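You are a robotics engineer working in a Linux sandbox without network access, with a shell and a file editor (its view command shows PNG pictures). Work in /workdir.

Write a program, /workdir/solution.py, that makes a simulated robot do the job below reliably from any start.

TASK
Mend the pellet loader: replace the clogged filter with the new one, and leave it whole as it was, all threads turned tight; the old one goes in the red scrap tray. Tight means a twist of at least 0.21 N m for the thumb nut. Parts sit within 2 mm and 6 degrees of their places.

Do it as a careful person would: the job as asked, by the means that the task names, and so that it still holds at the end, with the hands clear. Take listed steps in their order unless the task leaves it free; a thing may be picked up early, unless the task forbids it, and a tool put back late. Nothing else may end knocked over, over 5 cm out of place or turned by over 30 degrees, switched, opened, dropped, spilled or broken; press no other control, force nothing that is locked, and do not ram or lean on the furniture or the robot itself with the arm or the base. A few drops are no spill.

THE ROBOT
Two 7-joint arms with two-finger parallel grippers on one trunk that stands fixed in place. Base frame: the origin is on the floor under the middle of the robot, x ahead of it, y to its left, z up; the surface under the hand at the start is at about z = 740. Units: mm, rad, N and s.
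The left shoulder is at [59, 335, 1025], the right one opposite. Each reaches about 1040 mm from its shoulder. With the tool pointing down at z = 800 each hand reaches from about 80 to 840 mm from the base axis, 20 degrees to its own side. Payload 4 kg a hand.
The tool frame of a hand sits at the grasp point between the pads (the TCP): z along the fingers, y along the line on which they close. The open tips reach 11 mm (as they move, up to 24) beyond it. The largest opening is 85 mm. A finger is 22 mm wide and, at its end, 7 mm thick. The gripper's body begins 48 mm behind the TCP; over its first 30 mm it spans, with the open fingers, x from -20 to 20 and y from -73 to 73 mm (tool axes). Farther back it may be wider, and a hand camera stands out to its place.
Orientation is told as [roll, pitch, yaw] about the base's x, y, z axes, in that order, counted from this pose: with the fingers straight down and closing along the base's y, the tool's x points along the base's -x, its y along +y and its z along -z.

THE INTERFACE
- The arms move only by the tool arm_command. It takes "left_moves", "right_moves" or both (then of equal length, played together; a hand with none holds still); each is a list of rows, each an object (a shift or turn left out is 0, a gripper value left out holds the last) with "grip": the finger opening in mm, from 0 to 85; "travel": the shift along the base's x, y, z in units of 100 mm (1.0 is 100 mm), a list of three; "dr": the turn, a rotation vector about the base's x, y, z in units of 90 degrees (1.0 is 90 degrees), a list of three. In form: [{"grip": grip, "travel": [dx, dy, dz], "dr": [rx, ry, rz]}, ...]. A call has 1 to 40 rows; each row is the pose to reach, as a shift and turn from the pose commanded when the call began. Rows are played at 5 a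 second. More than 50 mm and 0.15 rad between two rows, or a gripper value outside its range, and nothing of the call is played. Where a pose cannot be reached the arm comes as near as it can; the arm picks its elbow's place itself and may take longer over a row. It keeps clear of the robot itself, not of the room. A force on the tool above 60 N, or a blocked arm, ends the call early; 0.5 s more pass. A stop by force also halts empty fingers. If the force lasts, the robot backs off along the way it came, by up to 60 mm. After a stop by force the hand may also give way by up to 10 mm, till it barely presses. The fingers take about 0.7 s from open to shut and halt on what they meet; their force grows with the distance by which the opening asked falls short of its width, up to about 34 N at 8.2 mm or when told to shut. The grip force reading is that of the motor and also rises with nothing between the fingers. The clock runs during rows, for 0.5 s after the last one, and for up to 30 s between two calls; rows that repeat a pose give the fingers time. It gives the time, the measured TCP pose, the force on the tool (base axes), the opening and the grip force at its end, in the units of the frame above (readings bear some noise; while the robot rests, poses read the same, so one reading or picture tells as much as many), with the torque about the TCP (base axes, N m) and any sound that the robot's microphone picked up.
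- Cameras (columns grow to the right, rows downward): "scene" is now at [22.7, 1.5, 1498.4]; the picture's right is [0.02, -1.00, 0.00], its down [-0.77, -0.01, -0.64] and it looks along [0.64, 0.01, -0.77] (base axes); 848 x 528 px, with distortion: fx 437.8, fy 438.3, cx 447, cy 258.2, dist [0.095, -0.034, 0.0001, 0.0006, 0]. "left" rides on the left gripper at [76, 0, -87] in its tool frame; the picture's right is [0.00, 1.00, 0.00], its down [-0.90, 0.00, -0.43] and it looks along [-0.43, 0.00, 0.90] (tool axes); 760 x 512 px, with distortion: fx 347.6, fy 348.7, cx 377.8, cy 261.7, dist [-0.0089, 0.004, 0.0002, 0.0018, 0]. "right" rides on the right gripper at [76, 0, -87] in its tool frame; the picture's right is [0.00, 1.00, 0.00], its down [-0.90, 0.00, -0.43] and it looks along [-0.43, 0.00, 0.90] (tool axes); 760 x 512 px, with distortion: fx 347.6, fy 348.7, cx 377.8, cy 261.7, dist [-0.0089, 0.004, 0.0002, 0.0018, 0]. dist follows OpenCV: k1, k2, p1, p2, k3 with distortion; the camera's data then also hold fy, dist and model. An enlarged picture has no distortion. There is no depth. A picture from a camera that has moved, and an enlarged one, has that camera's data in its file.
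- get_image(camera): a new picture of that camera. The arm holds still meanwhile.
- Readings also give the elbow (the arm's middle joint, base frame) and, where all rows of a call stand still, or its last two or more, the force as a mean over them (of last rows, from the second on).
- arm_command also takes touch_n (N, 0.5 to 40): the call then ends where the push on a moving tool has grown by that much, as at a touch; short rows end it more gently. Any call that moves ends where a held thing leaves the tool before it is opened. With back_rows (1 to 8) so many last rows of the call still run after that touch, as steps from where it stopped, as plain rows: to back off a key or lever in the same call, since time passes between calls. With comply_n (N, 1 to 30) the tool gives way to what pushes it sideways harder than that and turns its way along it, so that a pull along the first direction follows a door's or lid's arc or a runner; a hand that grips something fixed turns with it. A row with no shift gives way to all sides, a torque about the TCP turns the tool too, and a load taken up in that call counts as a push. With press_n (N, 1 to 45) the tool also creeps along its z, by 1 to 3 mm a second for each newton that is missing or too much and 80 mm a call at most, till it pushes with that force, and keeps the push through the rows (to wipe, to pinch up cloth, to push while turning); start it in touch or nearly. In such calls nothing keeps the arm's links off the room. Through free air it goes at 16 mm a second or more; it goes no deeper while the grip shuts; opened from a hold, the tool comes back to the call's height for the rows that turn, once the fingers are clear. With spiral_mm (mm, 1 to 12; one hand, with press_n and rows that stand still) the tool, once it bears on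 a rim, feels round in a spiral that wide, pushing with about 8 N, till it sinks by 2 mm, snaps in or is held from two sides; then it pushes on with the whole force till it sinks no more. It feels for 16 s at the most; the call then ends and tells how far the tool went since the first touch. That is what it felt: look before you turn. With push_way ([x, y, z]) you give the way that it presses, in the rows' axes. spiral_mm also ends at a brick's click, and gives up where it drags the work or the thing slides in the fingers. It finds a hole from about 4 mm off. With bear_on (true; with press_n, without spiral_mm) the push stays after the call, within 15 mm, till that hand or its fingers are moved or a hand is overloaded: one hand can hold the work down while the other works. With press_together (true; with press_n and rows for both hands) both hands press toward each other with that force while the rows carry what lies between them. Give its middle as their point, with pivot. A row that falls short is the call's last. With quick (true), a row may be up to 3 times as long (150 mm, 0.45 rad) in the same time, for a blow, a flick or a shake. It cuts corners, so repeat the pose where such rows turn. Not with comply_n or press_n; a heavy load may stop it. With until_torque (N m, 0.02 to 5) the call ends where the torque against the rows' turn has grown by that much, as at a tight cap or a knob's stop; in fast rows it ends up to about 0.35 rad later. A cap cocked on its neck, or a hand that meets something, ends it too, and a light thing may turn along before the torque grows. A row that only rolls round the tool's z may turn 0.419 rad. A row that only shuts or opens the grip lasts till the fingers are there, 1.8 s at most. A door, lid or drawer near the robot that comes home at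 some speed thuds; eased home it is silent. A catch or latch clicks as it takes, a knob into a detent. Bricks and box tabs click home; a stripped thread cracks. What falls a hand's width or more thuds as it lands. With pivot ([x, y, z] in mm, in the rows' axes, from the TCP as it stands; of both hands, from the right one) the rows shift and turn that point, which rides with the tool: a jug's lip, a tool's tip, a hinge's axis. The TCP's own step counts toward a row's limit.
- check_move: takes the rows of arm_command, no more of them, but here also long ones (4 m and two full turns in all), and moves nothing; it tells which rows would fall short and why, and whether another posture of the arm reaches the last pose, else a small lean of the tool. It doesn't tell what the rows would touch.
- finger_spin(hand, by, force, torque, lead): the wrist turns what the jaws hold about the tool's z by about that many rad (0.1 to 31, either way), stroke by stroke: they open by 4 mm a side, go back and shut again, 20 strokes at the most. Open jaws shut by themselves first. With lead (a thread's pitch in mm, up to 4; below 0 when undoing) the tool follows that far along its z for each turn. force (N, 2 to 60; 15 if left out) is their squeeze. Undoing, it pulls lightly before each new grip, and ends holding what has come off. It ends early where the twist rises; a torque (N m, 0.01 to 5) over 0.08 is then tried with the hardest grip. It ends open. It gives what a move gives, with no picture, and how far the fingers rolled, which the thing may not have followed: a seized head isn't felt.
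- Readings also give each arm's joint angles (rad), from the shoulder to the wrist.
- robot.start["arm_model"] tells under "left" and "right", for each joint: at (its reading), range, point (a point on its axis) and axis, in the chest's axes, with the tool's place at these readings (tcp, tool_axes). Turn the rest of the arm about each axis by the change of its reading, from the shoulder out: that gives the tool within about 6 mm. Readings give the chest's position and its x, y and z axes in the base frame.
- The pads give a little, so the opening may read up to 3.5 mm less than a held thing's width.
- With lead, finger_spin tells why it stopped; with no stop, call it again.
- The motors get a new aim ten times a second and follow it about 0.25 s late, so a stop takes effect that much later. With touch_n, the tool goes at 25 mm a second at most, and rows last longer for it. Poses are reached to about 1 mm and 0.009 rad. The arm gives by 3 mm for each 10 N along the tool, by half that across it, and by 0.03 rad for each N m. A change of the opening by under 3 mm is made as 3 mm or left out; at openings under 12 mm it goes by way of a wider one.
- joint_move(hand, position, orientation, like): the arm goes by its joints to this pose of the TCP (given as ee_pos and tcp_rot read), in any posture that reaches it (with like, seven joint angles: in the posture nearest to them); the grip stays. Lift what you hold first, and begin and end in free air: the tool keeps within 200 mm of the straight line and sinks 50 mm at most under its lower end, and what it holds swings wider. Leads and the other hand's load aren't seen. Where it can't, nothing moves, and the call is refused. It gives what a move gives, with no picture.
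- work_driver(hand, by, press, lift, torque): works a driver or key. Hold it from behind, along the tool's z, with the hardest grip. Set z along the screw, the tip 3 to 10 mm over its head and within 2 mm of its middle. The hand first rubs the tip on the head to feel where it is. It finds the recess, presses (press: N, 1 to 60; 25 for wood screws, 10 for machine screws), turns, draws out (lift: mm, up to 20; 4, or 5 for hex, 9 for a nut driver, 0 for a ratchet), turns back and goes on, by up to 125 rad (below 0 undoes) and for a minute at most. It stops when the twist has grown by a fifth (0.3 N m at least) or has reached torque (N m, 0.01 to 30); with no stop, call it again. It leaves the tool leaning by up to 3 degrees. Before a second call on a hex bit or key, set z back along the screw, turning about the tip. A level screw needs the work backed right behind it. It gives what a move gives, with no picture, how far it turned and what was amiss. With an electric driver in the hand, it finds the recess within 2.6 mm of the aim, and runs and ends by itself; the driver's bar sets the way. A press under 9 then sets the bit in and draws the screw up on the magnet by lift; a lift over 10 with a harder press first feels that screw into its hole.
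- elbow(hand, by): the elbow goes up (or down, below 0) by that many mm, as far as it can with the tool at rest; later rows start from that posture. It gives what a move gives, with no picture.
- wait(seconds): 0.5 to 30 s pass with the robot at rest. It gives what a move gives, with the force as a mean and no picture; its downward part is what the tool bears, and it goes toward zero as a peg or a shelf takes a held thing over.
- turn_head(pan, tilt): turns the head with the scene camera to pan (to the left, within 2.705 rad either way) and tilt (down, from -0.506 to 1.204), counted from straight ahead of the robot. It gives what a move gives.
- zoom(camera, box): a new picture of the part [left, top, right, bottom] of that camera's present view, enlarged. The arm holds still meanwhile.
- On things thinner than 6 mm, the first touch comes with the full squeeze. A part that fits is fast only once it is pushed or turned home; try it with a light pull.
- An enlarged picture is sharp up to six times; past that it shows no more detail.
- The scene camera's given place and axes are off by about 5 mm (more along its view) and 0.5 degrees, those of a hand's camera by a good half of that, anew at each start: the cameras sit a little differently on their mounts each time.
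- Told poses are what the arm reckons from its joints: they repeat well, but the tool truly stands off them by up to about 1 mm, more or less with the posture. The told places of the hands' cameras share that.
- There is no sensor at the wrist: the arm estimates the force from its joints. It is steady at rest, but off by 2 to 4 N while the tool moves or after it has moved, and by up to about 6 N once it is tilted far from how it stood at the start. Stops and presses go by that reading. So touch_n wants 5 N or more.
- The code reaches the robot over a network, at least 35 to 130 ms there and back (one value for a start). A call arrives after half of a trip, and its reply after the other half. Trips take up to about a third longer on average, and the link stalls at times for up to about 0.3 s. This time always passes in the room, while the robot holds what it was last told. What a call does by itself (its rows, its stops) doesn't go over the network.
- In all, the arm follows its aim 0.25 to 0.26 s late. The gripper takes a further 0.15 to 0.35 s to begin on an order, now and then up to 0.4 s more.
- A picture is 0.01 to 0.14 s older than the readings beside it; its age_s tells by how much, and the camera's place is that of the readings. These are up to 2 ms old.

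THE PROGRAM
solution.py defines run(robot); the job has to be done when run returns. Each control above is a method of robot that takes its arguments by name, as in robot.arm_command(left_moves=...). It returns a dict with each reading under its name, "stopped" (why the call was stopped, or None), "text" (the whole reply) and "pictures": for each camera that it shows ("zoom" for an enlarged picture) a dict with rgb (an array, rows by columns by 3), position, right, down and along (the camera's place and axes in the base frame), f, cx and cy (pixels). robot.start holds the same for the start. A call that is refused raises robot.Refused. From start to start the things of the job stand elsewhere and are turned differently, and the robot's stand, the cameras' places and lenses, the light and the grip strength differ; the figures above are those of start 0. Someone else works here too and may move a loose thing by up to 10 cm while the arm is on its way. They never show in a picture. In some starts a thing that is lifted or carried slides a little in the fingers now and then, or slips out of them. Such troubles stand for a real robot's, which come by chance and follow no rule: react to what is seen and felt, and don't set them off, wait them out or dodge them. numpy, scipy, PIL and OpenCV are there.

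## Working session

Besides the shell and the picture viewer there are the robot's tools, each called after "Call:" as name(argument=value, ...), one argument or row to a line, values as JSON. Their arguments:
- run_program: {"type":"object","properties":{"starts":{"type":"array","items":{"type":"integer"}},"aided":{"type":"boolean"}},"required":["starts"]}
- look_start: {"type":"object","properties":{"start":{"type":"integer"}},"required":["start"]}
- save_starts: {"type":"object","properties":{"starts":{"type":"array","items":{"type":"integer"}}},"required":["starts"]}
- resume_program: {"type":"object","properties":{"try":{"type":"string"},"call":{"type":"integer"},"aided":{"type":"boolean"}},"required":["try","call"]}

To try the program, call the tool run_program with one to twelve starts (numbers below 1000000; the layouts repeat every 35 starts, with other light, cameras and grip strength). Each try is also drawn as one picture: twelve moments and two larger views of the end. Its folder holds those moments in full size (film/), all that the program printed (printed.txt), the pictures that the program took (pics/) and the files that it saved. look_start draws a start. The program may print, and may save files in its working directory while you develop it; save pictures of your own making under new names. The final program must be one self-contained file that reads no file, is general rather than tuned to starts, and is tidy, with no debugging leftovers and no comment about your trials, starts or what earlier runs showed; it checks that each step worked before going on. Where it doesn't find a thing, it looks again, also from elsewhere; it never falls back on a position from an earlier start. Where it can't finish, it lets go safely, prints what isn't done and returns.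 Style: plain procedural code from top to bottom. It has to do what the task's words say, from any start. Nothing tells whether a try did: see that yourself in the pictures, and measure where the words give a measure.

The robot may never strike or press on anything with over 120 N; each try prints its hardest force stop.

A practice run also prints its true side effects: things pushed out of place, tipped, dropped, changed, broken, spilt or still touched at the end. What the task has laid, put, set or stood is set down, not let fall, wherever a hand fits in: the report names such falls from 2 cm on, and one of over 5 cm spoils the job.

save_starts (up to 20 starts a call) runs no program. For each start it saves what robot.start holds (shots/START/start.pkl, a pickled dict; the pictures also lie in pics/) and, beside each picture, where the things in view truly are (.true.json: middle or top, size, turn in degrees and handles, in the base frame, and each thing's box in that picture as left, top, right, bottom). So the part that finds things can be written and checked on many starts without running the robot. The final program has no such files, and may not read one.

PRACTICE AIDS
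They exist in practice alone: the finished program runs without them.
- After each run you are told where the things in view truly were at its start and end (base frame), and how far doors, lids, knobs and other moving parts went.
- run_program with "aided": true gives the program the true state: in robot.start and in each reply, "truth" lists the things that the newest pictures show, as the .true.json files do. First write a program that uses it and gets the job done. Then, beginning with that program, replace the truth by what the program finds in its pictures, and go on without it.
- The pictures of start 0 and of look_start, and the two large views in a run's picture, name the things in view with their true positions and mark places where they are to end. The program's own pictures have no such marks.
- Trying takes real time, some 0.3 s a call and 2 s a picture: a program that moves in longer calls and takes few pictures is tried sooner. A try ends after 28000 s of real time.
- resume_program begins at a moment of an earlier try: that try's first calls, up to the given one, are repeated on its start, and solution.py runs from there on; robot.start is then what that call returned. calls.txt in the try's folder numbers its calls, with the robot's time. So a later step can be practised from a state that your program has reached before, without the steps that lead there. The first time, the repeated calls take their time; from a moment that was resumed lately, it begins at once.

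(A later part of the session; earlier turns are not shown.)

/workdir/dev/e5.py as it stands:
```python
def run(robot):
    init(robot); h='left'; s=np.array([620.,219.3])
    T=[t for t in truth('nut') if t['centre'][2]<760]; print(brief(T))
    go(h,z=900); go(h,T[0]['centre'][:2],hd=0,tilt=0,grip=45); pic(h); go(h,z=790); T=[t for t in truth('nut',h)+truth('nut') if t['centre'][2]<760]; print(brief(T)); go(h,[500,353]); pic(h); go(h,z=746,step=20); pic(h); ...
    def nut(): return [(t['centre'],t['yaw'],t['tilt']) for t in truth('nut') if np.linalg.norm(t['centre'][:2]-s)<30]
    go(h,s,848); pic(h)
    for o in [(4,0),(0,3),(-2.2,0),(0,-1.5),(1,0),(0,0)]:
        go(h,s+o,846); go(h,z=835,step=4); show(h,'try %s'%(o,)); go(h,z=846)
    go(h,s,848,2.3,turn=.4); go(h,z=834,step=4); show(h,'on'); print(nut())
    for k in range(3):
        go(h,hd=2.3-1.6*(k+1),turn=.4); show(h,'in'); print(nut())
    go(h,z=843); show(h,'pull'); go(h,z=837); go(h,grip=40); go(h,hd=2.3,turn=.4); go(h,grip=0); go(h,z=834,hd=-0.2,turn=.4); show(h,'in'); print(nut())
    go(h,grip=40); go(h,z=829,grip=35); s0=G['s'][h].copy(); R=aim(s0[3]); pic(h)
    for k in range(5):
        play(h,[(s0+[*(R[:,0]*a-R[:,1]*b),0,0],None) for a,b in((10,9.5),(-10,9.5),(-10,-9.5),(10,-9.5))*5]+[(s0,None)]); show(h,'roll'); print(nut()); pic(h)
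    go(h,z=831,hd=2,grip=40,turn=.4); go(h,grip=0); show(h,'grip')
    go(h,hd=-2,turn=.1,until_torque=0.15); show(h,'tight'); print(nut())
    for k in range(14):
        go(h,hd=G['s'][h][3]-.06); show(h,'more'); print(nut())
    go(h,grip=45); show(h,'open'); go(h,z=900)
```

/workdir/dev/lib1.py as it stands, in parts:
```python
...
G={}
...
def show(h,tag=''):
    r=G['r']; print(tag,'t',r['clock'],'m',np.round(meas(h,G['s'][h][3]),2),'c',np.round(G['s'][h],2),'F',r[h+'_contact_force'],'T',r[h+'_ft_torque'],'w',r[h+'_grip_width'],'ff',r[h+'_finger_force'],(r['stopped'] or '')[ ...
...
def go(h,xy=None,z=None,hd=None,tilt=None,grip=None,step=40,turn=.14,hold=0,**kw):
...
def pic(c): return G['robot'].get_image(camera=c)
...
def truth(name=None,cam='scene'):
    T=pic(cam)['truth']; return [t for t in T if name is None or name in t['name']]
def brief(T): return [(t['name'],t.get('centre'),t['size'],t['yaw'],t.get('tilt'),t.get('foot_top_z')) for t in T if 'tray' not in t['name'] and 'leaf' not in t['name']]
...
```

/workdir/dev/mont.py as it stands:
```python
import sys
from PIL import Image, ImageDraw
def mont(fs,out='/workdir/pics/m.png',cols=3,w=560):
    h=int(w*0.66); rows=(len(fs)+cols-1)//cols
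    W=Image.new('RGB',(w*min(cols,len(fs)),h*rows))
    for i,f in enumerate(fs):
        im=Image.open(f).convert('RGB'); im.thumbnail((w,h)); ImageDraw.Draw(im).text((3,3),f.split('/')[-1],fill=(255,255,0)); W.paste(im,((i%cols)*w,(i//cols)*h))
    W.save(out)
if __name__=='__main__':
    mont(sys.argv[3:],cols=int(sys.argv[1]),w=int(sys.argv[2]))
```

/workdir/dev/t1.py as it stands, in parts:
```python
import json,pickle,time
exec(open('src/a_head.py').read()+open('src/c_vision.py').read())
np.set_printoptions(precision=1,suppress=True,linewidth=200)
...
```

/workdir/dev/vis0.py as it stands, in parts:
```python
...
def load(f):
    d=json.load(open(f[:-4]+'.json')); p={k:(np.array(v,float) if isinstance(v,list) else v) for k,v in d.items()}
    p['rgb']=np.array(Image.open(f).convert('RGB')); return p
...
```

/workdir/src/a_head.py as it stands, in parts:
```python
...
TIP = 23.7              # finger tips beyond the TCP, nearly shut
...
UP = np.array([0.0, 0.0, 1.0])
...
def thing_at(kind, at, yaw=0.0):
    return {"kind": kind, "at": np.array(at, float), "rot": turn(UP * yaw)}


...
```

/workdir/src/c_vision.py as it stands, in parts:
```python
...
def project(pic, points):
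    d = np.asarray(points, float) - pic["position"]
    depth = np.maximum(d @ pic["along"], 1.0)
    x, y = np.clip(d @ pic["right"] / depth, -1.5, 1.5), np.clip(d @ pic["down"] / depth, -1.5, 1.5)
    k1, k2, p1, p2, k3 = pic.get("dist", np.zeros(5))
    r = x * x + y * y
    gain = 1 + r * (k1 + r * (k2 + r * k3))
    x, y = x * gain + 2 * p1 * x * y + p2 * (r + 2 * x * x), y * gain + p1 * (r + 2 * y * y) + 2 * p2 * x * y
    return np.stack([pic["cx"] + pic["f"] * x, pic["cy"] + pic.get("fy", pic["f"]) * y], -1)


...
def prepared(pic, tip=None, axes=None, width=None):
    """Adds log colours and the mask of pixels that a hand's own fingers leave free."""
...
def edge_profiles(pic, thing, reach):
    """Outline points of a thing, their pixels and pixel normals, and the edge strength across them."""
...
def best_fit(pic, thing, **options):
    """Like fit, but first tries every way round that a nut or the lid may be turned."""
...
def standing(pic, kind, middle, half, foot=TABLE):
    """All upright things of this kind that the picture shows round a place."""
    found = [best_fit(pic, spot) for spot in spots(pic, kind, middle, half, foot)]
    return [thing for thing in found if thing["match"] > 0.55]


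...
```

Call:
resume_program(
  try="007_start0",
  call=60,
  aided=true,
)

```text
start 0: the program ran to its end; ended at 324 s after 103 calls; force stops 0; side effects: none; picture: runs/013_start0/film.png
truly, at the start (base frame, mm): new filter middle [484.0, 52.0, 776.0], turned 12.0 degrees; housing lid middle [673.0, 150.0, 851.0], turned -90.0 degrees; thumb nut middle [740.0, 150.0, 834.0], turned -90.0 degrees; thumb nut middle [620.0, 219.0, 834.0], turned -90.0 degrees; thumb nut middle [620.0, 81.0, 834.0], turned -90.0 degrees; red scrap tray top [700.0, -180.0, 744.0], turned -90.0 degrees
truly, at the end (base frame, mm): new filter middle [484.0, 52.0, 776.0], turned 12.0 degrees; housing lid middle [673.0, 150.0, 851.0], turned -90.0 degrees; thumb nut middle [740.0, 150.0, 834.0], turned -90.0 degrees; thumb nut middle [630.0, 284.0, 749.0], turned 122.0 degrees; thumb nut middle [544.0, 304.0, 749.0], turned 165.0 degrees; red scrap tray top [700.0, -180.0, 744.0], turned -90.0 degrees; loader leaflet middle [958.0, 273.0, 873.0], turned -93.0 degrees; scrap tray middle [700.0, -180.0, 757.0], turned -90.0 degrees
01 218.86 831.2    1.79  -0.01] c [620.01 218.86 831.2    1.79  -0.01] F [-4.7, 0.0, -1.0] T [-0.01, -0.49, -0.03] w 7.0 ff 34.3 stopped in row 3 (left hand): the torque grew by the amount asked; the commanded pose is n 
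[]
more t 310.4 m [620.08 218.83 831.2    1.75  -0.01] c [620.01 218.86 831.2    1.73  -0.01] F [-3.7, 0.1, -0.4] T [0.04, -0.42, 0.33] w 7.7 ff 33.5  
[]
more t 311.3 m [620.03 218.92 831.2    1.69  -0.01] c [620.01 218.86 831.2    1.67  -0.01] F [-2.9, -0.2, -0.2] T [0.09, -0.55, 0.27] w 7.7 ff 33.3  
[]
more t 312.2 m [620.11 219.16 831.2    1.62  -0.01] c [620.01 218.86 831.2    1.61  -0.01] F [-4.4, 0.1, 0.5] T [0.02, -0.58, 0.22] w 7.7 ff 33.8  
[]
more t 313.1 m [620.15 219.26 831.2    1.57  -0.01] c [620.01 218.86 831.2    1.55  -0.01] F [-3.6, -1.0, -0.3] T [0.18, -0.51, 0.29] w 7.7 ff 34.0  
[]
more t 313.9 m [620.24 219.37 831.2    1.51  -0.01] c [620.01 218.86 831.2    1.49  -0.01] F [-2.1, 1.0, -0.5] T [0.14, -0.4, 0.23] w 7.7 ff 33.7  
[]
more t 314.8 m [620.36 219.17 831.2    1.44  -0.01] c [620.01 218.86 831.2    1.43  -0.01] F [-1.9, 2.4, 0.4] T [0.07, -0.35, 0.22] w 7.7 ff 33.6  
[]
more t 315.7 m [620.45 219.02 831.2    1.38  -0.01] c [620.01 218.86 831.2    1.37  -0.01] F [-1.2, 1.5, -1.3] T [0.02, -0.26, 0.19] w 7.7 ff 33.6  
[]
more t 316.6 m [620.43 218.82 831.2    1.32  -0.01] c [620.01 218.86 831.2    1.31  -0.01] F [-1.5, -0.2, -0.5] T [-0.01, -0.29, 0.19] w 7.0 ff 33.6  
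[]
more t 317.5 m [620.66 219.01 831.3    1.26  -0.01] c [620.01 218.86 831.2    1.25  -0.01] F [-1.6, 1.4, -1.1] T [-0.25, -0.31, 0.31] w 7.0 ff 33.8  
[]
more t 318.4 m [620.7  219.14 831.3    1.2   -0.01] c [620.01 218.86 831.2    1.19  -0.01] F [0.9, 0.2, -2.1] T [0.01, -0.34, 0.31] w 7.7 ff 33.8  
[]
more t 319.3 m [620.85 219.29 831.3    1.14  -0.01] c [620.01 218.86 831.2    1.13  -0.01] F [2.6, -0.3, -2.2] T [0.04, -0.2, 0.29] w 7.7 ff 34.1  
[]
more t 320.2 m [621.01 219.36 831.3    1.09  -0.01] c [620.01 218.86 831.2    1.07  -0.01] F [2.0, -0.3, -2.6] T [0.01, -0.26, 0.26] w 7.7 ff 34.1  
[]
more t 321.1 m [621.2  219.51 831.3    1.03  -0.01] c [620.01 218.86 831.2    1.01  -0.01] F [2.0, 0.0, -1.5] T [0.17, -0.26, 0.27] w 7.7 ff 33.5  
[]
more t 321.9 m [621.06 219.23 831.2    0.96  -0.02] c [620.01 218.86 831.2    0.95  -0.01] F [2.6, -1.4, -0.1] T [0.11, -0.08, 0.27] w 7.7 ff 33.6  
[]
open t 323.4 m [620.06 219.24 831.5    0.95  -0.02] c [620.01 218.86 831.2    0.95  -0.01] F [-1.1, -0.8, 0.1] T [0.11, -0.15, 0.07] w 45.1 ff 0.0
```

```bash
cd /workdir && head -32 runs/013_start0/printed.txt | cut -c1-200; ls runs/013_start0/pics | grep left.png; cd runs/013_start0/pics; python3 /workdir/dev/mont.py 3 500 $(ls $PWD/*left.png | head -9)
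```

```text
[('thumb nut', [559.0, 352.0, 749.0], [30.0, 30.0, 18.0], 123.0, 0, [740.0, 758.0]), ('thumb nut', [500.0, 353.0, 749.0], [30.0, 30.0, 18.0], 122.0, 0, [740.0, 758.0])]
[('thumb nut', [594.0, 319.0, 749.0], [30.0, 30.0, 18.0], 123.0, 0, [740.0, 758.0]), ('thumb nut', [500.0, 353.0, 749.0], [30.0, 30.0, 18.0], 122.0, 0, [740.0, 758.0]), ('thumb nut', [602.0, 311.0, 74
held t 235.4 m [499.81 353.25 745.8    0.    -0.  ] c [500. 353. 746.   0.   0.] F [-1.4, 0.0, 0.5] T [0.07, -0.26, 0.05] w 30.1 ff 34.2  
try (4, 0) t 240.4 m [624.19 219.15 835.2    0.    -0.01] c [624.   219.3  835.     0.    -0.01] F [-3.6, 0.6, -1.7] T [0.02, -0.48, 0.13] w 0.0 ff 25.4  
try (0, 3) t 243.1 m [619.89 221.75 835.5    0.    -0.01] c [620.   222.3  835.     0.    -0.01] F [-2.4, -1.2, 1.0] T [0.19, -0.27, -0.01] w 0.0 ff 24.8  
try (-2.2, 0) t 245.9 m [618.13 219.55 835.5    0.    -0.01] c [617.8  219.3  835.     0.    -0.01] F [-1.0, 1.1, -0.4] T [-0.07, -0.24, -0.01] w 0.0 ff 24.5  
try (0, -1.5) t 248.6 m [620.59 217.89 835.2    0.    -0.01] c [620.   217.8  835.     0.    -0.01] F [-1.3, -0.4, -0.9] T [0.15, -0.22, 0.13] w 0.0 ff 25.1  
try (1, 0) t 251.4 m [621.39 219.69 835.3    0.    -0.01] c [621.   219.3  835.     0.    -0.01] F [-0.4, 0.6, 0.3] T [0.04, -0.03, 0.05] w 0.0 ff 24.9  
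try (0, 0) t 254.2 m [620.39 218.75 835.5    0.    -0.01] c [620.   219.3  835.     0.    -0.01] F [-2.9, -1.0, 0.8] T [0.14, -0.4, 0.1] w 0.0 ff 25.5  
on t 259.2 m [619.45 218.76 835.     2.3   -0.01] c [620.   219.3  834.     2.3   -0.01] F [-2.0, -1.3, 3.3] T [0.13, -0.18, 0.11] w 0.0 ff 24.9  
[]
in t 261.0 m [620.91 219.72 835.3    0.69  -0.  ] c [620.   219.3  834.     0.7   -0.01] F [-2.8, 2.1, 2.9] T [-0.12, -0.47, 0.05] w 0.0 ff 24.9  
[]
in t 262.9 m [620.93 219.66 835.3   -0.9   -0.01] c [620.   219.3  834.    -0.9   -0.01] F [-1.6, -0.3, 0.8] T [-0.11, -0.34, 0.01] w 0.0 ff 24.9  
[]
in t 265.1 m [620.18 218.46 835.3   -2.51  -0.01] c [620.   219.3  834.    -2.5   -0.01] F [-0.2, 0.3, 1.8] T [-0.01, -0.11, 0.01] w 0.0 ff 25.3  
[]
pull t 265.9 m [619.81 219.27 842.3   -2.5   -0.01] c [620.   219.3  843.    -2.5   -0.01] F [-2.6, 0.2, -0.8] T [0.1, -0.38, -0.04] w 0.0 ff 25.3  
in t 276.3 m [620.88 219.42 835.2   -0.2   -0.  ] c [620.   219.3  834.    -0.2   -0.01] F [-1.2, 0.4, 0.1] T [-0.02, -0.34, 0.04] w 0.0 ff 27.4  
[]
roll t 284.0 m [619.87 218.78 828.7   -0.2   -0.  ] c [620.   219.3  829.    -0.2   -0.01] F [-2.2, -0.3, 0.8] T [0.1, -0.37, -0.01] w 34.9 ff 0.1  
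[]
roll t 289.0 m [619.87 218.68 828.9   -0.2   -0.  ] c [620.   219.3  829.    -0.2   -0.01] F [-2.8, -0.1, -0.8] T [0.02, -0.46, 0.05] w 34.9 ff 0.0  
[]
roll t 294.0 m [619.87 219.25 828.8   -0.2   -0.  ] c [620.   219.3  829.    -0.2   -0.01] F [-3.7, 0.1, -0.4] T [0.09, -0.59, 0.15] w 34.9 ff 0.1  
[]
roll t 299.0 m [620.57 218.15 829.    -0.2   -0.  ] c [620.   219.3  829.    -0.2   -0.01] F [-2.1, 0.0, -1.8] T [0.09, -0.34, -0.01] w 34.9 ff 0.0  
[]
roll t 304.0 m [620.17 218.58 829.3   -0.2   -0.  ] c [620.   219.3  829.    -0.2   -0.01] F [-2.2, -0.2, -1.3] T [0.03, -0.38, 0.14] w 34.9 ff 0.0  
[]
grip t 307.9 m [619.85 218.49 831.2    2.    -0.01] c [620.   219.3  831.     2.    -0.01] F [-3.5, -1.2, -0.1] T [0.09, -0.06, -0.02] w 7.7 ff 34.2  
tight t 309.3 m [620.01 218.86 831.2    1.79  -0.01] c [620.01 218.86 831.2    1.79  -0.01] F [-4.7, 0.0, -1.0] T [-0.01, -0.49, -0.03] w 7.0 ff 34.3 stopped in row 3 (left hand): the torque grew by t
091_left.png
093_left.png
096_left.png
098_left.png
100_left.png
102_left.png
104_left.png
143_left.png
146_left.png
149_left.png
152_left.png
155_left.png
158_left.png
```

View /workdir/pics/m.png

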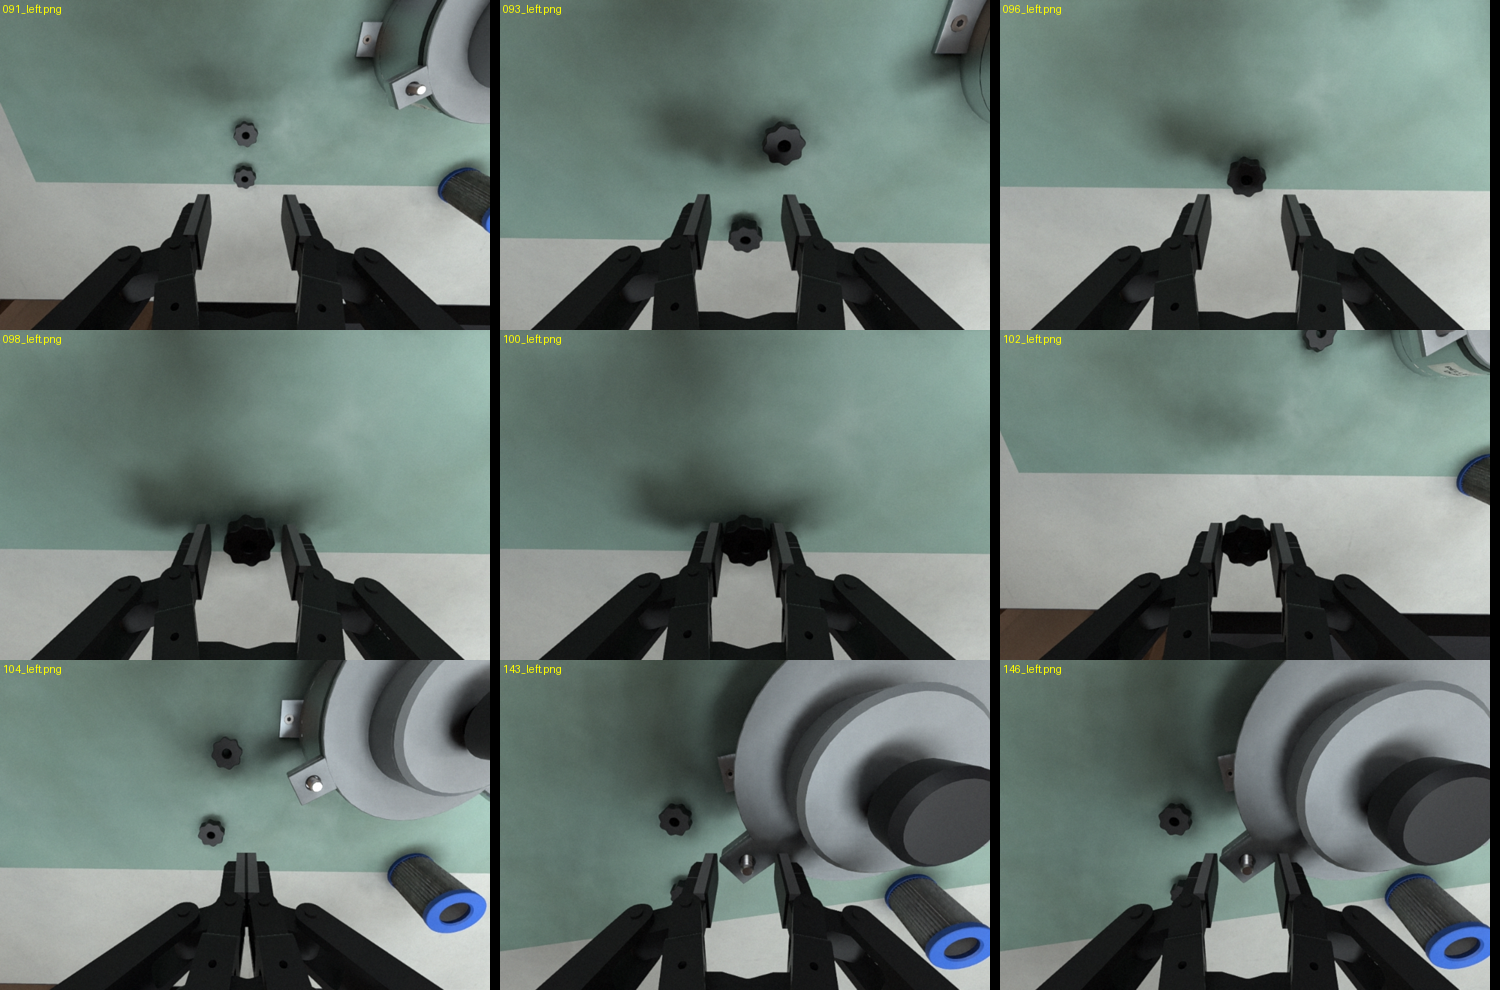

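```bash
cd /workdir && sed -n 86,110p runs/013_start0/calls.txt; head -5 runs/013_start0/calls.txt; cat dev/mont.py; ls -la pics; ls runs/013_start0/pics/pics 2>/dev/null
```

```text
86 246.7 s arm_command
87 247.5 s arm_command
88 248.6 s arm_command
89 249.4 s arm_command
90 250.2 s arm_command
91 251.4 s arm_command
92 252.2 s arm_command
93 253.0 s arm_command
94 254.2 s arm_command
95 254.9 s arm_command
96 257.8 s arm_command
97 259.2 s arm_command
98 259.2 s get_image
99 261.0 s arm_command
100 261.1 s get_image
101 262.9 s arm_command
102 262.9 s get_image
103 265.1 s arm_command
104 265.1 s get_image
105 265.9 s arm_command
106 266.7 s arm_command
107 268.1 s arm_command
108 272.6 s arm_command
109 273.9 s arm_command
110 276.3 s arm_command
1 7.4 s joint_move
2 16.3 s joint_move
3 18.0 s arm_command
4 19.2 s arm_command
5 23.6 s arm_command
import sys
from PIL import Image, ImageDraw
def mont(fs,out='/workdir/pics/m.png',cols=3,w=560):
    h=int(w*0.66); rows=(len(fs)+cols-1)//cols
    W=Image.new('RGB',(w*min(cols,len(fs)),h*rows))
    for i,f in enumerate(fs):
        im=Image.open(f).convert('RGB'); im.thumbnail((w,h)); ImageDraw.Draw(im).text((3,3),f.split('/')[-1],fill=(255,255,0)); W.paste(im,((i%cols)*w,(i//cols)*h))
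    W.save(out)
if __name__=='__main__':
    mont(sys.argv[3:],cols=int(sys.argv[1]),w=int(sys.argv[2]))
total 13400
drwxr-xr-x 2 agent agent    4096 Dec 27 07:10 .
drwxr-xr-x 8 agent agent    4096 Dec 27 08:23 ..
-rw-r--r-- 1 agent agent 1775387 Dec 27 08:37 m.png
-rw-r--r-- 1 agent agent 4066921 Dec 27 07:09 mont0.png
-rw-r--r-- 1 agent agent 4015270 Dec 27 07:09 mont1.png
-rw-r--r-- 1 agent agent 3847559 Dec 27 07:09 mont2.png
```

```bash
cd /workdir && sed -n 61,80p runs/013_start0/calls.txt | tr '\n' ';'; python3 - <<'EOF'
s=open('dev/e5.py').read()
a=s.index("    T=[t for t"); b=s.index("    def nut()")
s=s[:a]+"""    go(h,z=900,grip=45); go(h,[544,304],hd=0,tilt=0); go(h,z=790); T=[t for t in truth('nut',h) if t['centre'][2]<760]; print(brief(T)); pic(h); go(h,z=746,step=20); go(h,grip=0); show(h,'held'); assert G['r']['left_grip_width']>20; pic(h); go(h,z=848); go(h,s); assert G['r']['left_grip_width']>20\n"""+s[b:]
open('dev/e5.py','w').write(s)
EOF
cat dev/lib1.py dev/e5.py > solution.py
```

```text
61 227.1 s get_image;62 227.9 s arm_command;63 229.4 s arm_command;64 229.5 s get_image;65 230.7 s arm_command;66 230.8 s get_image;67 230.9 s get_image;68 231.9 s arm_command;69 232.0 s get_image;70 233.2 s arm_command;71 233.2 s get_image;72 235.4 s arm_command;73 235.4 s get_image;74 236.8 s arm_command;75 236.9 s get_image;76 238.1 s arm_command;77 238.2 s get_image;78 239.2 s arm_command;79 240.4 s arm_command;80 241.2 s arm_command;
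```

Call:
resume_program(
  try="013_start0",
  call=77,
  aided=true,
)

```text
start 0: the program crashed; ended at 245 s after 7 calls; force stops 0; side effects: none; picture: runs/014_start0/film.png
truly, at the start (base frame, mm): new filter middle [484.0, 52.0, 776.0], turned 12.0 degrees; housing lid middle [673.0, 150.0, 851.0], turned -90.0 degrees; thumb nut middle [740.0, 150.0, 834.0], turned -90.0 degrees; thumb nut middle [620.0, 219.0, 834.0], turned -90.0 degrees; thumb nut middle [620.0, 81.0, 834.0], turned -90.0 degrees; red scrap tray top [700.0, -180.0, 744.0], turned -90.0 degrees
truly, at the end (base frame, mm): new filter middle [484.0, 52.0, 776.0], turned 12.0 degrees; housing lid middle [673.0, 150.0, 851.0], turned -90.0 degrees; thumb nut middle [740.0, 150.0, 834.0], turned -90.0 degrees; thumb nut middle [630.0, 284.0, 749.0], turned 122.0 degrees; thumb nut middle [620.0, 219.0, 841.0], turned 124.0 degrees; red scrap tray top [700.0, -180.0, 744.0], turned -90.0 degrees; loader leaflet middle [958.0, 273.0, 873.0], turned -93.0 degrees; scrap tray middle [700.0, -180.0, 757.0], turned -90.0 degrees
[('thumb nut', [630.0, 284.0, 749.0], [30.0, 30.0, 18.0], 122.0, 0, [740.0, 758.0])]
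held t 245.0 m [544.55 304.75 746.6   -0.     0.  ] c [544. 304. 746.   0.   0.] F [-2.0, -0.2, -0.5] T [0.05, -0.34, 0.01] w 0.0 ff 25.7  
Traceback (most recent call last):
  File "solution.py", line 70, in run
    go(h,z=900,grip=45); go(h,[544,304],hd=0,tilt=0); go(h,z=790); T=[t for t in truth('nut',h) if t['centre'][2]<760]; print(brief(T)); pic(h); go(h,z=746,step=20); go(h,grip=0); show(h,'held'); assert G['r']['left_grip_width']>20; pic(h); go(h,z=848); go(h,s); assert G['r']['left_grip_width']>20
                                                                                                                                                                                                           ^^^^^^^^^^^^^^^^^^^^^^^^^^^^
AssertionError
```

```bash
cd /workdir && python3 - <<'EOF'
s=open('dev/e5.py').read()
a=s.index("    go(h,z=900,grip=45)"); b=s.index("    def nut()")
s=s[:a]+"""    show(h,'held'); assert G['r']['left_grip_width']>20; go(h,hd=0,tilt=0)\n"""+s[b:]
open('dev/e5.py','w').write(s)
EOF
cat dev/lib1.py dev/e5.py > solution.py
```

```text
(no output)
```

Call:
resume_program(
  try="013_start0",
  call=77,
  aided=true,
)

```text
start 0: the program ran to its end; ended at 325 s after 89 calls; force stops 0; side effects: none; picture: runs/015_start0/film.png
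truly, at the start (base frame, mm): new filter middle [484.0, 52.0, 776.0], turned 12.0 degrees; housing lid middle [673.0, 150.0, 851.0], turned -90.0 degrees; thumb nut middle [740.0, 150.0, 834.0], turned -90.0 degrees; thumb nut middle [620.0, 219.0, 834.0], turned -90.0 degrees; thumb nut middle [620.0, 81.0, 834.0], turned -90.0 degrees; red scrap tray top [700.0, -180.0, 744.0], turned -90.0 degrees
truly, at the end (base frame, mm): new filter middle [484.0, 52.0, 776.0], turned 12.0 degrees; housing lid middle [673.0, 150.0, 851.0], turned -90.0 degrees; thumb nut middle [740.0, 150.0, 834.0], turned -90.0 degrees; thumb nut middle [630.0, 284.0, 749.0], turned 122.0 degrees; thumb nut middle [620.0, 219.0, 834.0], turned -141.0 degrees; red scrap tray top [700.0, -180.0, 744.0], turned -90.0 degrees; loader leaflet middle [958.0, 273.0, 873.0], turned -93.0 degrees; scrap tray middle [700.0, -180.0, 757.0], turned -90.0 degrees
   1.87   0.  ] F [-3.9, -1.2, -0.4] T [0.2, -0.58, 0.25] w 30.1 ff 33.7  
[([620.0, 219.0, 834.0], -129.0, 0)]
more t 313.3 m [619.72 220.1  831.7    1.83   0.  ] c [619.51 219.79 831.7    1.81   0.  ] F [-3.1, -1.0, -0.4] T [0.13, -0.3, 0.14] w 29.4 ff 33.6  
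[([620.0, 219.0, 834.0], -129.0, 0)]
more t 314.2 m [619.83 220.01 831.6    1.77   0.  ] c [619.51 219.79 831.7    1.75   0.  ] F [-2.9, 0.9, -0.2] T [-0.08, -0.43, 0.16] w 29.4 ff 33.8  
[([620.0, 219.0, 834.0], -129.0, 0)]
more t 315.0 m [619.88 220.26 831.8    1.71   0.01] c [619.51 219.79 831.7    1.69   0.  ] F [-2.1, 0.5, -1.0] T [0.0, -0.43, 0.23] w 29.1 ff 33.9  
[([620.0, 219.0, 834.0], -129.0, 0)]
more t 315.9 m [620.26 219.81 831.7    1.65   0.01] c [619.51 219.79 831.7    1.63   0.  ] F [-1.4, 3.0, -0.6] T [-0.17, -0.36, 0.43] w 28.8 ff 33.8  
[([620.0, 219.0, 834.0], -130.0, 0)]
more t 316.8 m [620.35 219.82 831.6    1.59   0.  ] c [619.51 219.79 831.7    1.57   0.  ] F [-1.8, 1.2, -0.7] T [-0.16, -0.45, 0.38] w 29.1 ff 33.9  
[([620.0, 219.0, 834.0], -133.0, 0)]
more t 317.7 m [620.53 219.96 831.6    1.53   0.01] c [619.51 219.79 831.7    1.51   0.  ] F [2.6, 1.0, -2.2] T [-0.1, 0.06, 0.45] w 29.1 ff 33.6  
[([620.0, 219.0, 834.0], -135.0, 0)]
more t 318.6 m [620.61 220.06 831.6    1.48   0.01] c [619.51 219.79 831.7    1.45   0.  ] F [0.8, -0.4, -2.5] T [0.12, -0.09, 0.53] w 29.1 ff 33.7  
[([620.0, 219.0, 834.0], -137.0, 0)]
more t 319.5 m [620.72 220.26 831.6    1.42   0.01] c [619.51 219.79 831.7    1.39   0.  ] F [2.4, 0.2, -0.7] T [0.05, 0.0, 0.6] w 29.1 ff 33.6  
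[([620.0, 219.0, 834.0], -140.0, 0)]
more t 320.4 m [620.81 219.77 831.6    1.36   0.01] c [619.51 219.79 831.7    1.33   0.  ] F [2.4, -0.1, -0.5] T [0.09, -0.29, 0.56] w 29.4 ff 34.4  
[([620.0, 219.0, 834.0], -140.0, 0)]
more t 321.3 m [620.73 219.99 831.6    1.3    0.01] c [619.51 219.79 831.7    1.27   0.  ] F [2.8, -0.2, -0.9] T [0.07, -0.28, 0.56] w 30.1 ff 34.1  
[([620.0, 219.0, 834.0], -140.0, 0)]
more t 322.1 m [620.96 220.37 831.6    1.24   0.01] c [619.51 219.79 831.7    1.21   0.  ] F [2.0, 1.3, -0.8] T [0.01, -0.38, 0.52] w 30.1 ff 33.7  
[([620.0, 219.0, 834.0], -140.0, 0)]
more t 323.0 m [620.84 219.52 831.6    1.17   0.01] c [619.51 219.79 831.7    1.15   0.  ] F [1.5, 2.0, -1.1] T [-0.16, -0.48, 0.43] w 30.1 ff 33.8  
[([620.0, 219.0, 834.0], -140.0, 0)]
open t 324.3 m [619.71 219.62 831.7    1.16   0.01] c [619.51 219.79 831.7    1.15   0.  ] F [-1.7, 1.3, -1.2] T [-0.11, -0.32, 0.1] w 44.8 ff 0.1
```

```bash
cd /workdir && cat runs/015_start0/printed.txt | cut -c1-200 | head -42
```

```text
held t 238.8 m [619.93 218.35 847.1    0.    -0.  ] c [619.93 218.35 847.1    0.    -0.  ] F [-2.3, -0.2, -0.8] T [0.16, -0.38, 0.07] w 30.1 ff 34.1  ['taken']
try (4, 0) t 242.4 m [624.83 219.6  840.6    0.    -0.  ] c [624.  219.3 835.    0.    0. ] F [-4.4, -0.2, 6.9] T [0.19, -0.11, 0.01] w 30.1 ff 33.9  
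try (0, 3) t 245.2 m [620.25 222.91 840.6    0.    -0.  ] c [620.  222.3 835.    0.    0. ] F [-4.3, 0.8, 6.7] T [-0.1, -0.31, -0.05] w 30.1 ff 33.5  
try (-2.2, 0) t 248.0 m [619.25 218.09 838.2   -0.     0.  ] c [617.8 219.3 835.    0.    0. ] F [-1.8, -1.7, 3.1] T [0.01, -0.29, 0.05] w 30.1 ff 33.8  
try (0, -1.5) t 250.7 m [619.35 218.12 838.4    0.    -0.  ] c [620.  217.8 835.    0.    0. ] F [-3.9, 0.3, 4.3] T [-0.01, -0.16, 0.0] w 30.1 ff 34.2  
try (1, 0) t 253.5 m [621.3 219.9 840.9  -0.    0. ] c [621.  219.3 835.    0.    0. ] F [-2.2, 0.1, 7.8] T [0.07, 0.02, 0.1] w 30.1 ff 33.9  
try (0, 0) t 256.2 m [620.   218.17 838.8   -0.     0.  ] c [620.  219.3 835.    0.    0. ] F [-2.7, -3.7, 5.1] T [0.32, -0.2, 0.04] w 30.1 ff 33.9  
on t 261.2 m [620.12 217.8  838.7    2.3   -0.01] c [620.  219.3 834.    2.3   0. ] F [-3.7, -1.2, 6.4] T [-0.1, -0.28, 0.08] w 30.1 ff 33.5  
[([620.0, 219.0, 841.0], -110.0, 0)]
in t 263.1 m [620.27 218.06 838.5    0.7    0.  ] c [620.  219.3 834.    0.7   0. ] F [-3.4, -2.8, 6.2] T [0.15, -0.21, 0.04] w 30.1 ff 33.9  
[([620.0, 219.0, 841.0], 159.0, 0)]
in t 264.9 m [620.4  218.22 838.3   -0.9    0.  ] c [620.  219.3 834.   -0.9   0. ] F [-2.5, -2.5, 5.7] T [0.17, -0.23, 0.07] w 30.1 ff 33.8  
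[([620.0, 219.0, 841.0], 67.0, 0)]
in t 267.1 m [620.27 218.31 837.9   -2.5   -0.  ] c [620.  219.3 834.   -2.5   0. ] F [-2.4, -1.7, 4.6] T [0.15, -0.31, 0.07] w 30.1 ff 34.0  
[([620.0, 219.0, 840.0], -24.0, 0)]
pull t 268.0 m [620.22 218.3  838.    -2.5    0.  ] c [620.  219.3 843.   -2.5   0. ] F [1.1, -3.3, -7.9] T [0.14, -0.43, 0.07] w 30.1 ff 34.5  
in t 278.2 m [621.36 217.87 837.3   -0.21   0.01] c [620.  219.3 834.   -0.2   0. ] F [-4.1, -2.4, 1.7] T [0.0, -0.35, 0.1] w 29.4 ff 34.2  
[([620.0, 219.0, 840.0], -168.0, 0)]
roll t 286.1 m [620.3 219.4 829.6  -0.2   0. ] c [620.  219.3 829.   -0.2   0. ] F [-3.5, -1.4, -0.4] T [0.19, -0.52, 0.11] w 34.9 ff 0.1  
[([620.0, 219.0, 838.0], 7.0, 0)]
roll t 291.0 m [620.1 219.3 829.2  -0.2   0. ] c [620.  219.3 829.   -0.2   0. ] F [-2.1, 0.7, -1.1] T [-0.07, -0.35, 0.03] w 34.6 ff 0.0  
[([620.0, 219.0, 836.0], 169.0, 0)]
roll t 296.0 m [620.  219.7 830.   -0.2   0. ] c [620.  219.3 829.   -0.2   0. ] F [-2.7, 0.2, -0.4] T [0.08, -0.4, 0.06] w 34.9 ff 0.0  
[([620.0, 219.0, 834.0], -23.0, 0)]
roll t 301.0 m [620.1 219.6 829.5  -0.2   0. ] c [620.  219.3 829.   -0.2   0. ] F [-1.5, -0.1, -1.0] T [0.01, -0.22, 0.09] w 34.9 ff 0.1  
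[([620.0, 219.0, 834.0], -122.0, 0)]
roll t 306.1 m [620.4 219.6 829.4  -0.2   0. ] c [620.  219.3 829.   -0.2   0. ] F [-1.9, -1.1, -1.1] T [0.2, -0.3, -0.06] w 34.9 ff 0.1  
[([620.0, 219.0, 834.0], -126.0, 0)]
grip t 309.8 m [619.49 219.78 831.7    2.     0.  ] c [620.  219.3 831.    2.    0. ] F [-4.6, 0.6, -1.6] T [-0.1, -0.42, 0.03] w 30.1 ff 33.3  
tight t 310.6 m [619.51 219.79 831.7    1.99   0.  ] c [619.51 219.79 831.7    1.99   0.  ] F [-3.1, -0.1, -1.3] T [0.03, -0.3, -0.29] w 30.1 ff 33.8 stopped in row 2 (left hand): the torque grew by t
[([620.0, 219.0, 834.0], -126.0, 0)]
more t 311.5 m [619.6  219.76 831.7    1.95   0.  ] c [619.51 219.79 831.7    1.93   0.  ] F [-2.4, -0.6, -0.7] T [0.18, -0.44, 0.35] w 30.1 ff 34.2  
[([620.0, 219.0, 834.0], -128.0, 0)]
more t 312.4 m [619.62 220.   831.7    1.89   0.  ] c [619.51 219.79 831.7    1.87   0.  ] F [-3.9, -1.2, -0.4] T [0.2, -0.58, 0.25] w 30.1 ff 33.7  
[([620.0, 219.0, 834.0], -129.0, 0)]
more t 313.3 m [619.72 220.1  831.7    1.83   0.  ] c [619.51 219.79 831.7    1.81   0.  ] F [-3.1, -1.0, -0.4] T [0.13, -0.3, 0.14] w 29.4 ff 33.6  
[([620.0, 219.0, 834.0], -129.0, 0)]
more t 314.2 m [619.83 220.01 831.6    1.77   0.  ] c [619.51 219.79 831.7    1.75   0.  ] F [-2.9, 0.9, -0.2] T [-0.08, -0.43, 0.16] w 29.4 ff 33.8  
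[([620.0, 219.0, 834.0], -129.0, 0)]
more t 315.0 m [619.88 220.26 831.8    1.71   0.01] c [619.51 219.79 831.7    1.69   0.  ] F [-2.1, 0.5, -1.0] T [0.0, -0.43, 0.23] w 29.1 ff 33.9  
[([620.0, 219.0, 834.0], -129.0, 0)]
more t 315.9 m [620.26 219.81 831.7    1.65   0.01] c [619.51 219.79 831.7    1.63   0.  ] F [-1.4, 3.0, -0.6] T [-0.17, -0.36, 0.43] w 28.8 ff 33.8  
```

```bash
cd /workdir
cat > dev/t2.py <<'EOF'
import json,sys,time
exec(open('src/a_head.py').read()+open('src/c_vision.py').read())
sys.path.insert(0,'dev'); from vis0 import load
from PIL import Image
np.set_printoptions(precision=2,suppress=True,linewidth=200)
def hand_pic(f,w):
    p=load(f); cam=np.stack([p['right'],p['down'],p['along']],1); a=np.arcsin(.43)
    mount=np.array([[0,1,0],[-np.cos(a),0,-np.sin(a)],[-np.sin(a),0,np.cos(a)]]).T
    axes=cam@mount.T; tip=p['position']-axes@[76,0,-87-TIP]
    return prepared(p,tip,axes,w),tip,axes
def draw(pic,things,half=None):
    im=(255*(pic['rgb']/255.)**.6).astype('u1'); im=cv2.resize(im,None,fx=2,fy=2,interpolation=cv2.INTER_CUBIC)
    cs,_=cv2.findContours(cv2.resize((pic['free']<.5).astype('u1'),None,fx=2,fy=2),cv2.RETR_LIST,cv2.CHAIN_APPROX_SIMPLE); cv2.drawContours(im,cs,-1,(255,255,0),1)
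    for t in things:
        for u in edge_profiles(pic,t,1)[1]: cv2.circle(im,tuple(np.round(u*2+.5).astype(int)),1,(255,0,0),-1)
    if half:
        u=(project(pic,things[0]['at']+UP*10)*2).astype(int); x=np.clip(u[0]-half,0,im.shape[1]-2*half); y=np.clip(u[1]-half,0,im.shape[0]-2*half); im=im[y:y+2*half,x:x+2*half]
    return im
def sheet(ims,cols,size=500):
    ims=[cv2.resize(i,(size,int(size*i.shape[0]/i.shape[1])),interpolation=cv2.INTER_AREA) for i in ims]; h=max(i.shape[0] for i in ims)
    W=np.zeros((h*((len(ims)+cols-1)//cols),size*cols,3),'u1')
    for k,i in enumerate(ims): W[k//cols*h:k//cols*h+i.shape[0],k%cols*size:(k%cols+1)*size]=i
    Image.fromarray(W).save('pics/m.png')
if __name__=='__main__':
    ims=[]
    for n,w,at in [('091',45,(559,352,740)),('096',45,(500,353,740)),('098',45,(500,353,740)),('100',30,(500,353,740)),('102',30,(500,353,894))]:
        pic,tip,axes=hand_pic(f'runs/013_start0/pics/{n}_left.png',w); t0=time.time()
        F=standing(pic,'nut',np.array(at,float),40,at[2]); print(n,tip,[(f['at'],round(f['match'],2)) for f in F],round(time.time()-t0,2))
        f=best_fit(pic,F[0] if F else thing_at('nut',at),spread=(9,9,9,0,0,1)); print('   zfree',f['at'],f['match']); ims.append(draw(pic,[f],170))
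    import glob
    for f in sorted(glob.glob('runs/015_start0/pics/*left.png')):
        pic,tip,axes=hand_pic(f,35); F=best_fit(pic,thing_at('nut',(620,219.3,829)),spread=(0,2,9,0,0,1)); print(f[-12:],tip,F['at'],F['match']); ims.append(draw(pic,[F],170))
    sheet(ims,4,380)
EOF
python3 dev/t2.py
```

```text
091 [558.89 352.   899.85] [] 0.07
   zfree [556.11 349.56 736.47] 0.71875
096 [500.2  352.83 789.13] [] 0.11
   zfree [496.   350.77 733.3 ] 0.8125
098 [499.65 353.91 745.07] [] 0.06
   zfree [495.93 351.09 733.56] 0.8958333333333334
100 [499.77 353.77 745.3 ] [] 0.06
   zfree [496.11 352.37 733.83] 0.8589743589743589
102 [499.55 353.8  899.3 ] [] 0.06
   zfree [495.06 352.28 886.87] 0.8227848101265823
107_left.png [619.74 219.18 846.81] [620.   219.35 827.65] 0.3229166666666667
110_left.png [620.17 220.76 848.06] [620.   220.67 828.21] 0.3125
148_left.png [620.23 220.98 829.15] [620.   218.77 828.95] 0.3448275862068966
151_left.png [620.04 220.41 829.55] [620.   217.55 827.82] 0.35802469135802467
154_left.png [620.04 220.5  829.45] [620.   217.67 826.86] 0.35802469135802467
157_left.png [619.77 220.88 829.43] [620.   218.61 824.01] 0.3333333333333333
160_left.png [619.87 220.7  829.33] [620.   218.71 824.33] 0.3977272727272727
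163_left.png [620.23 220.68 829.27] [620.  217.8 824.7] 0.35802469135802467
```

View /workdir/pics/m.png

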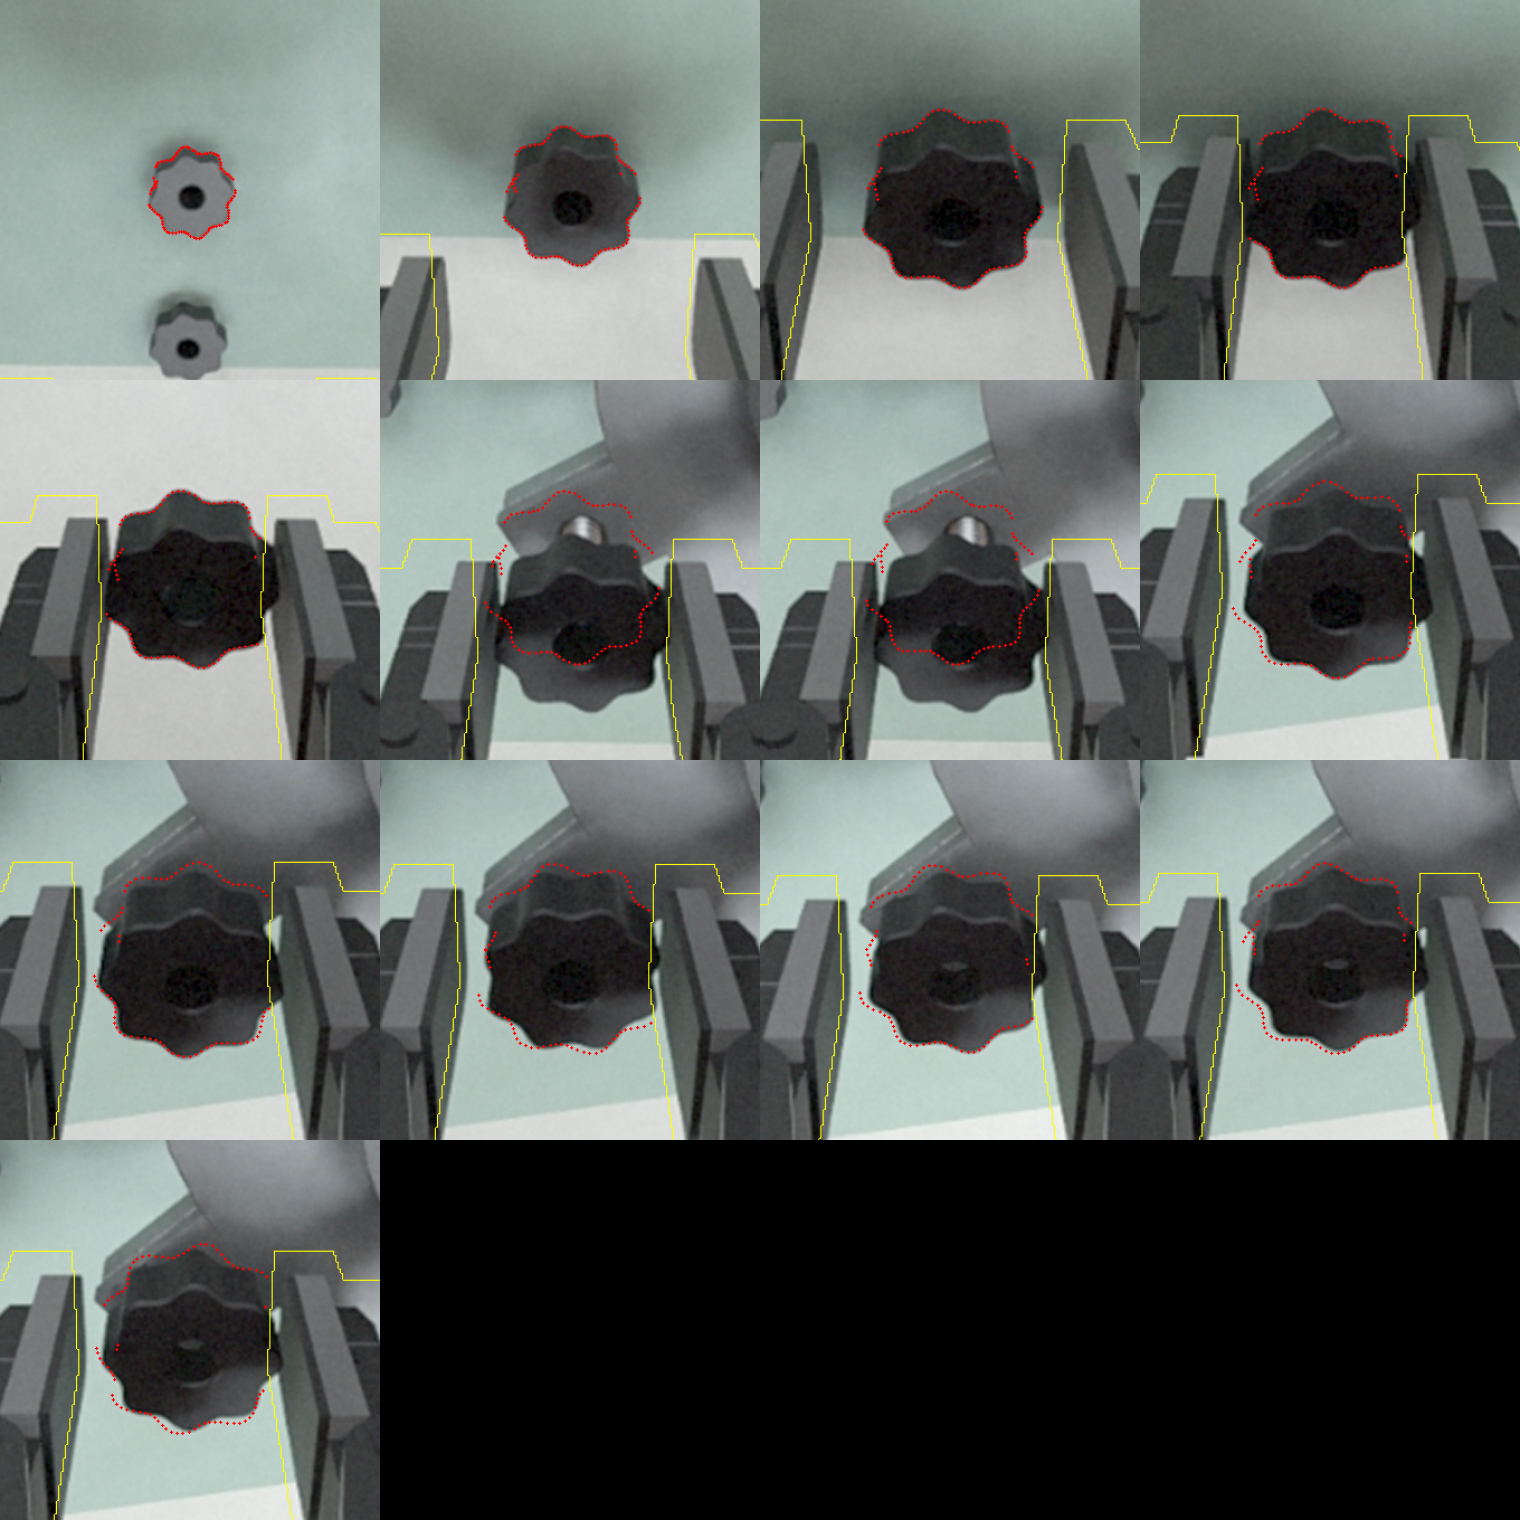

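```bash
cd /workdir && ls runs/010_start0/pics | grep -E "left.png|zoom.png" | tr '\n' ' '; python3 dev/mont.py 3 560 $(ls runs/010_start0/pics/*left.png | tail -12)
```

```text
152_left.png 153_zoom.png 158_left.png 163_zoom.png 170_left.png 171_left.png 172_zoom.png 176_left.png 184_zoom.png 191_left.png 192_left.png 193_zoom.png 197_left.png 206_zoom.png 213_left.png 214_left.png 215_zoom.png 217_left.png 
```

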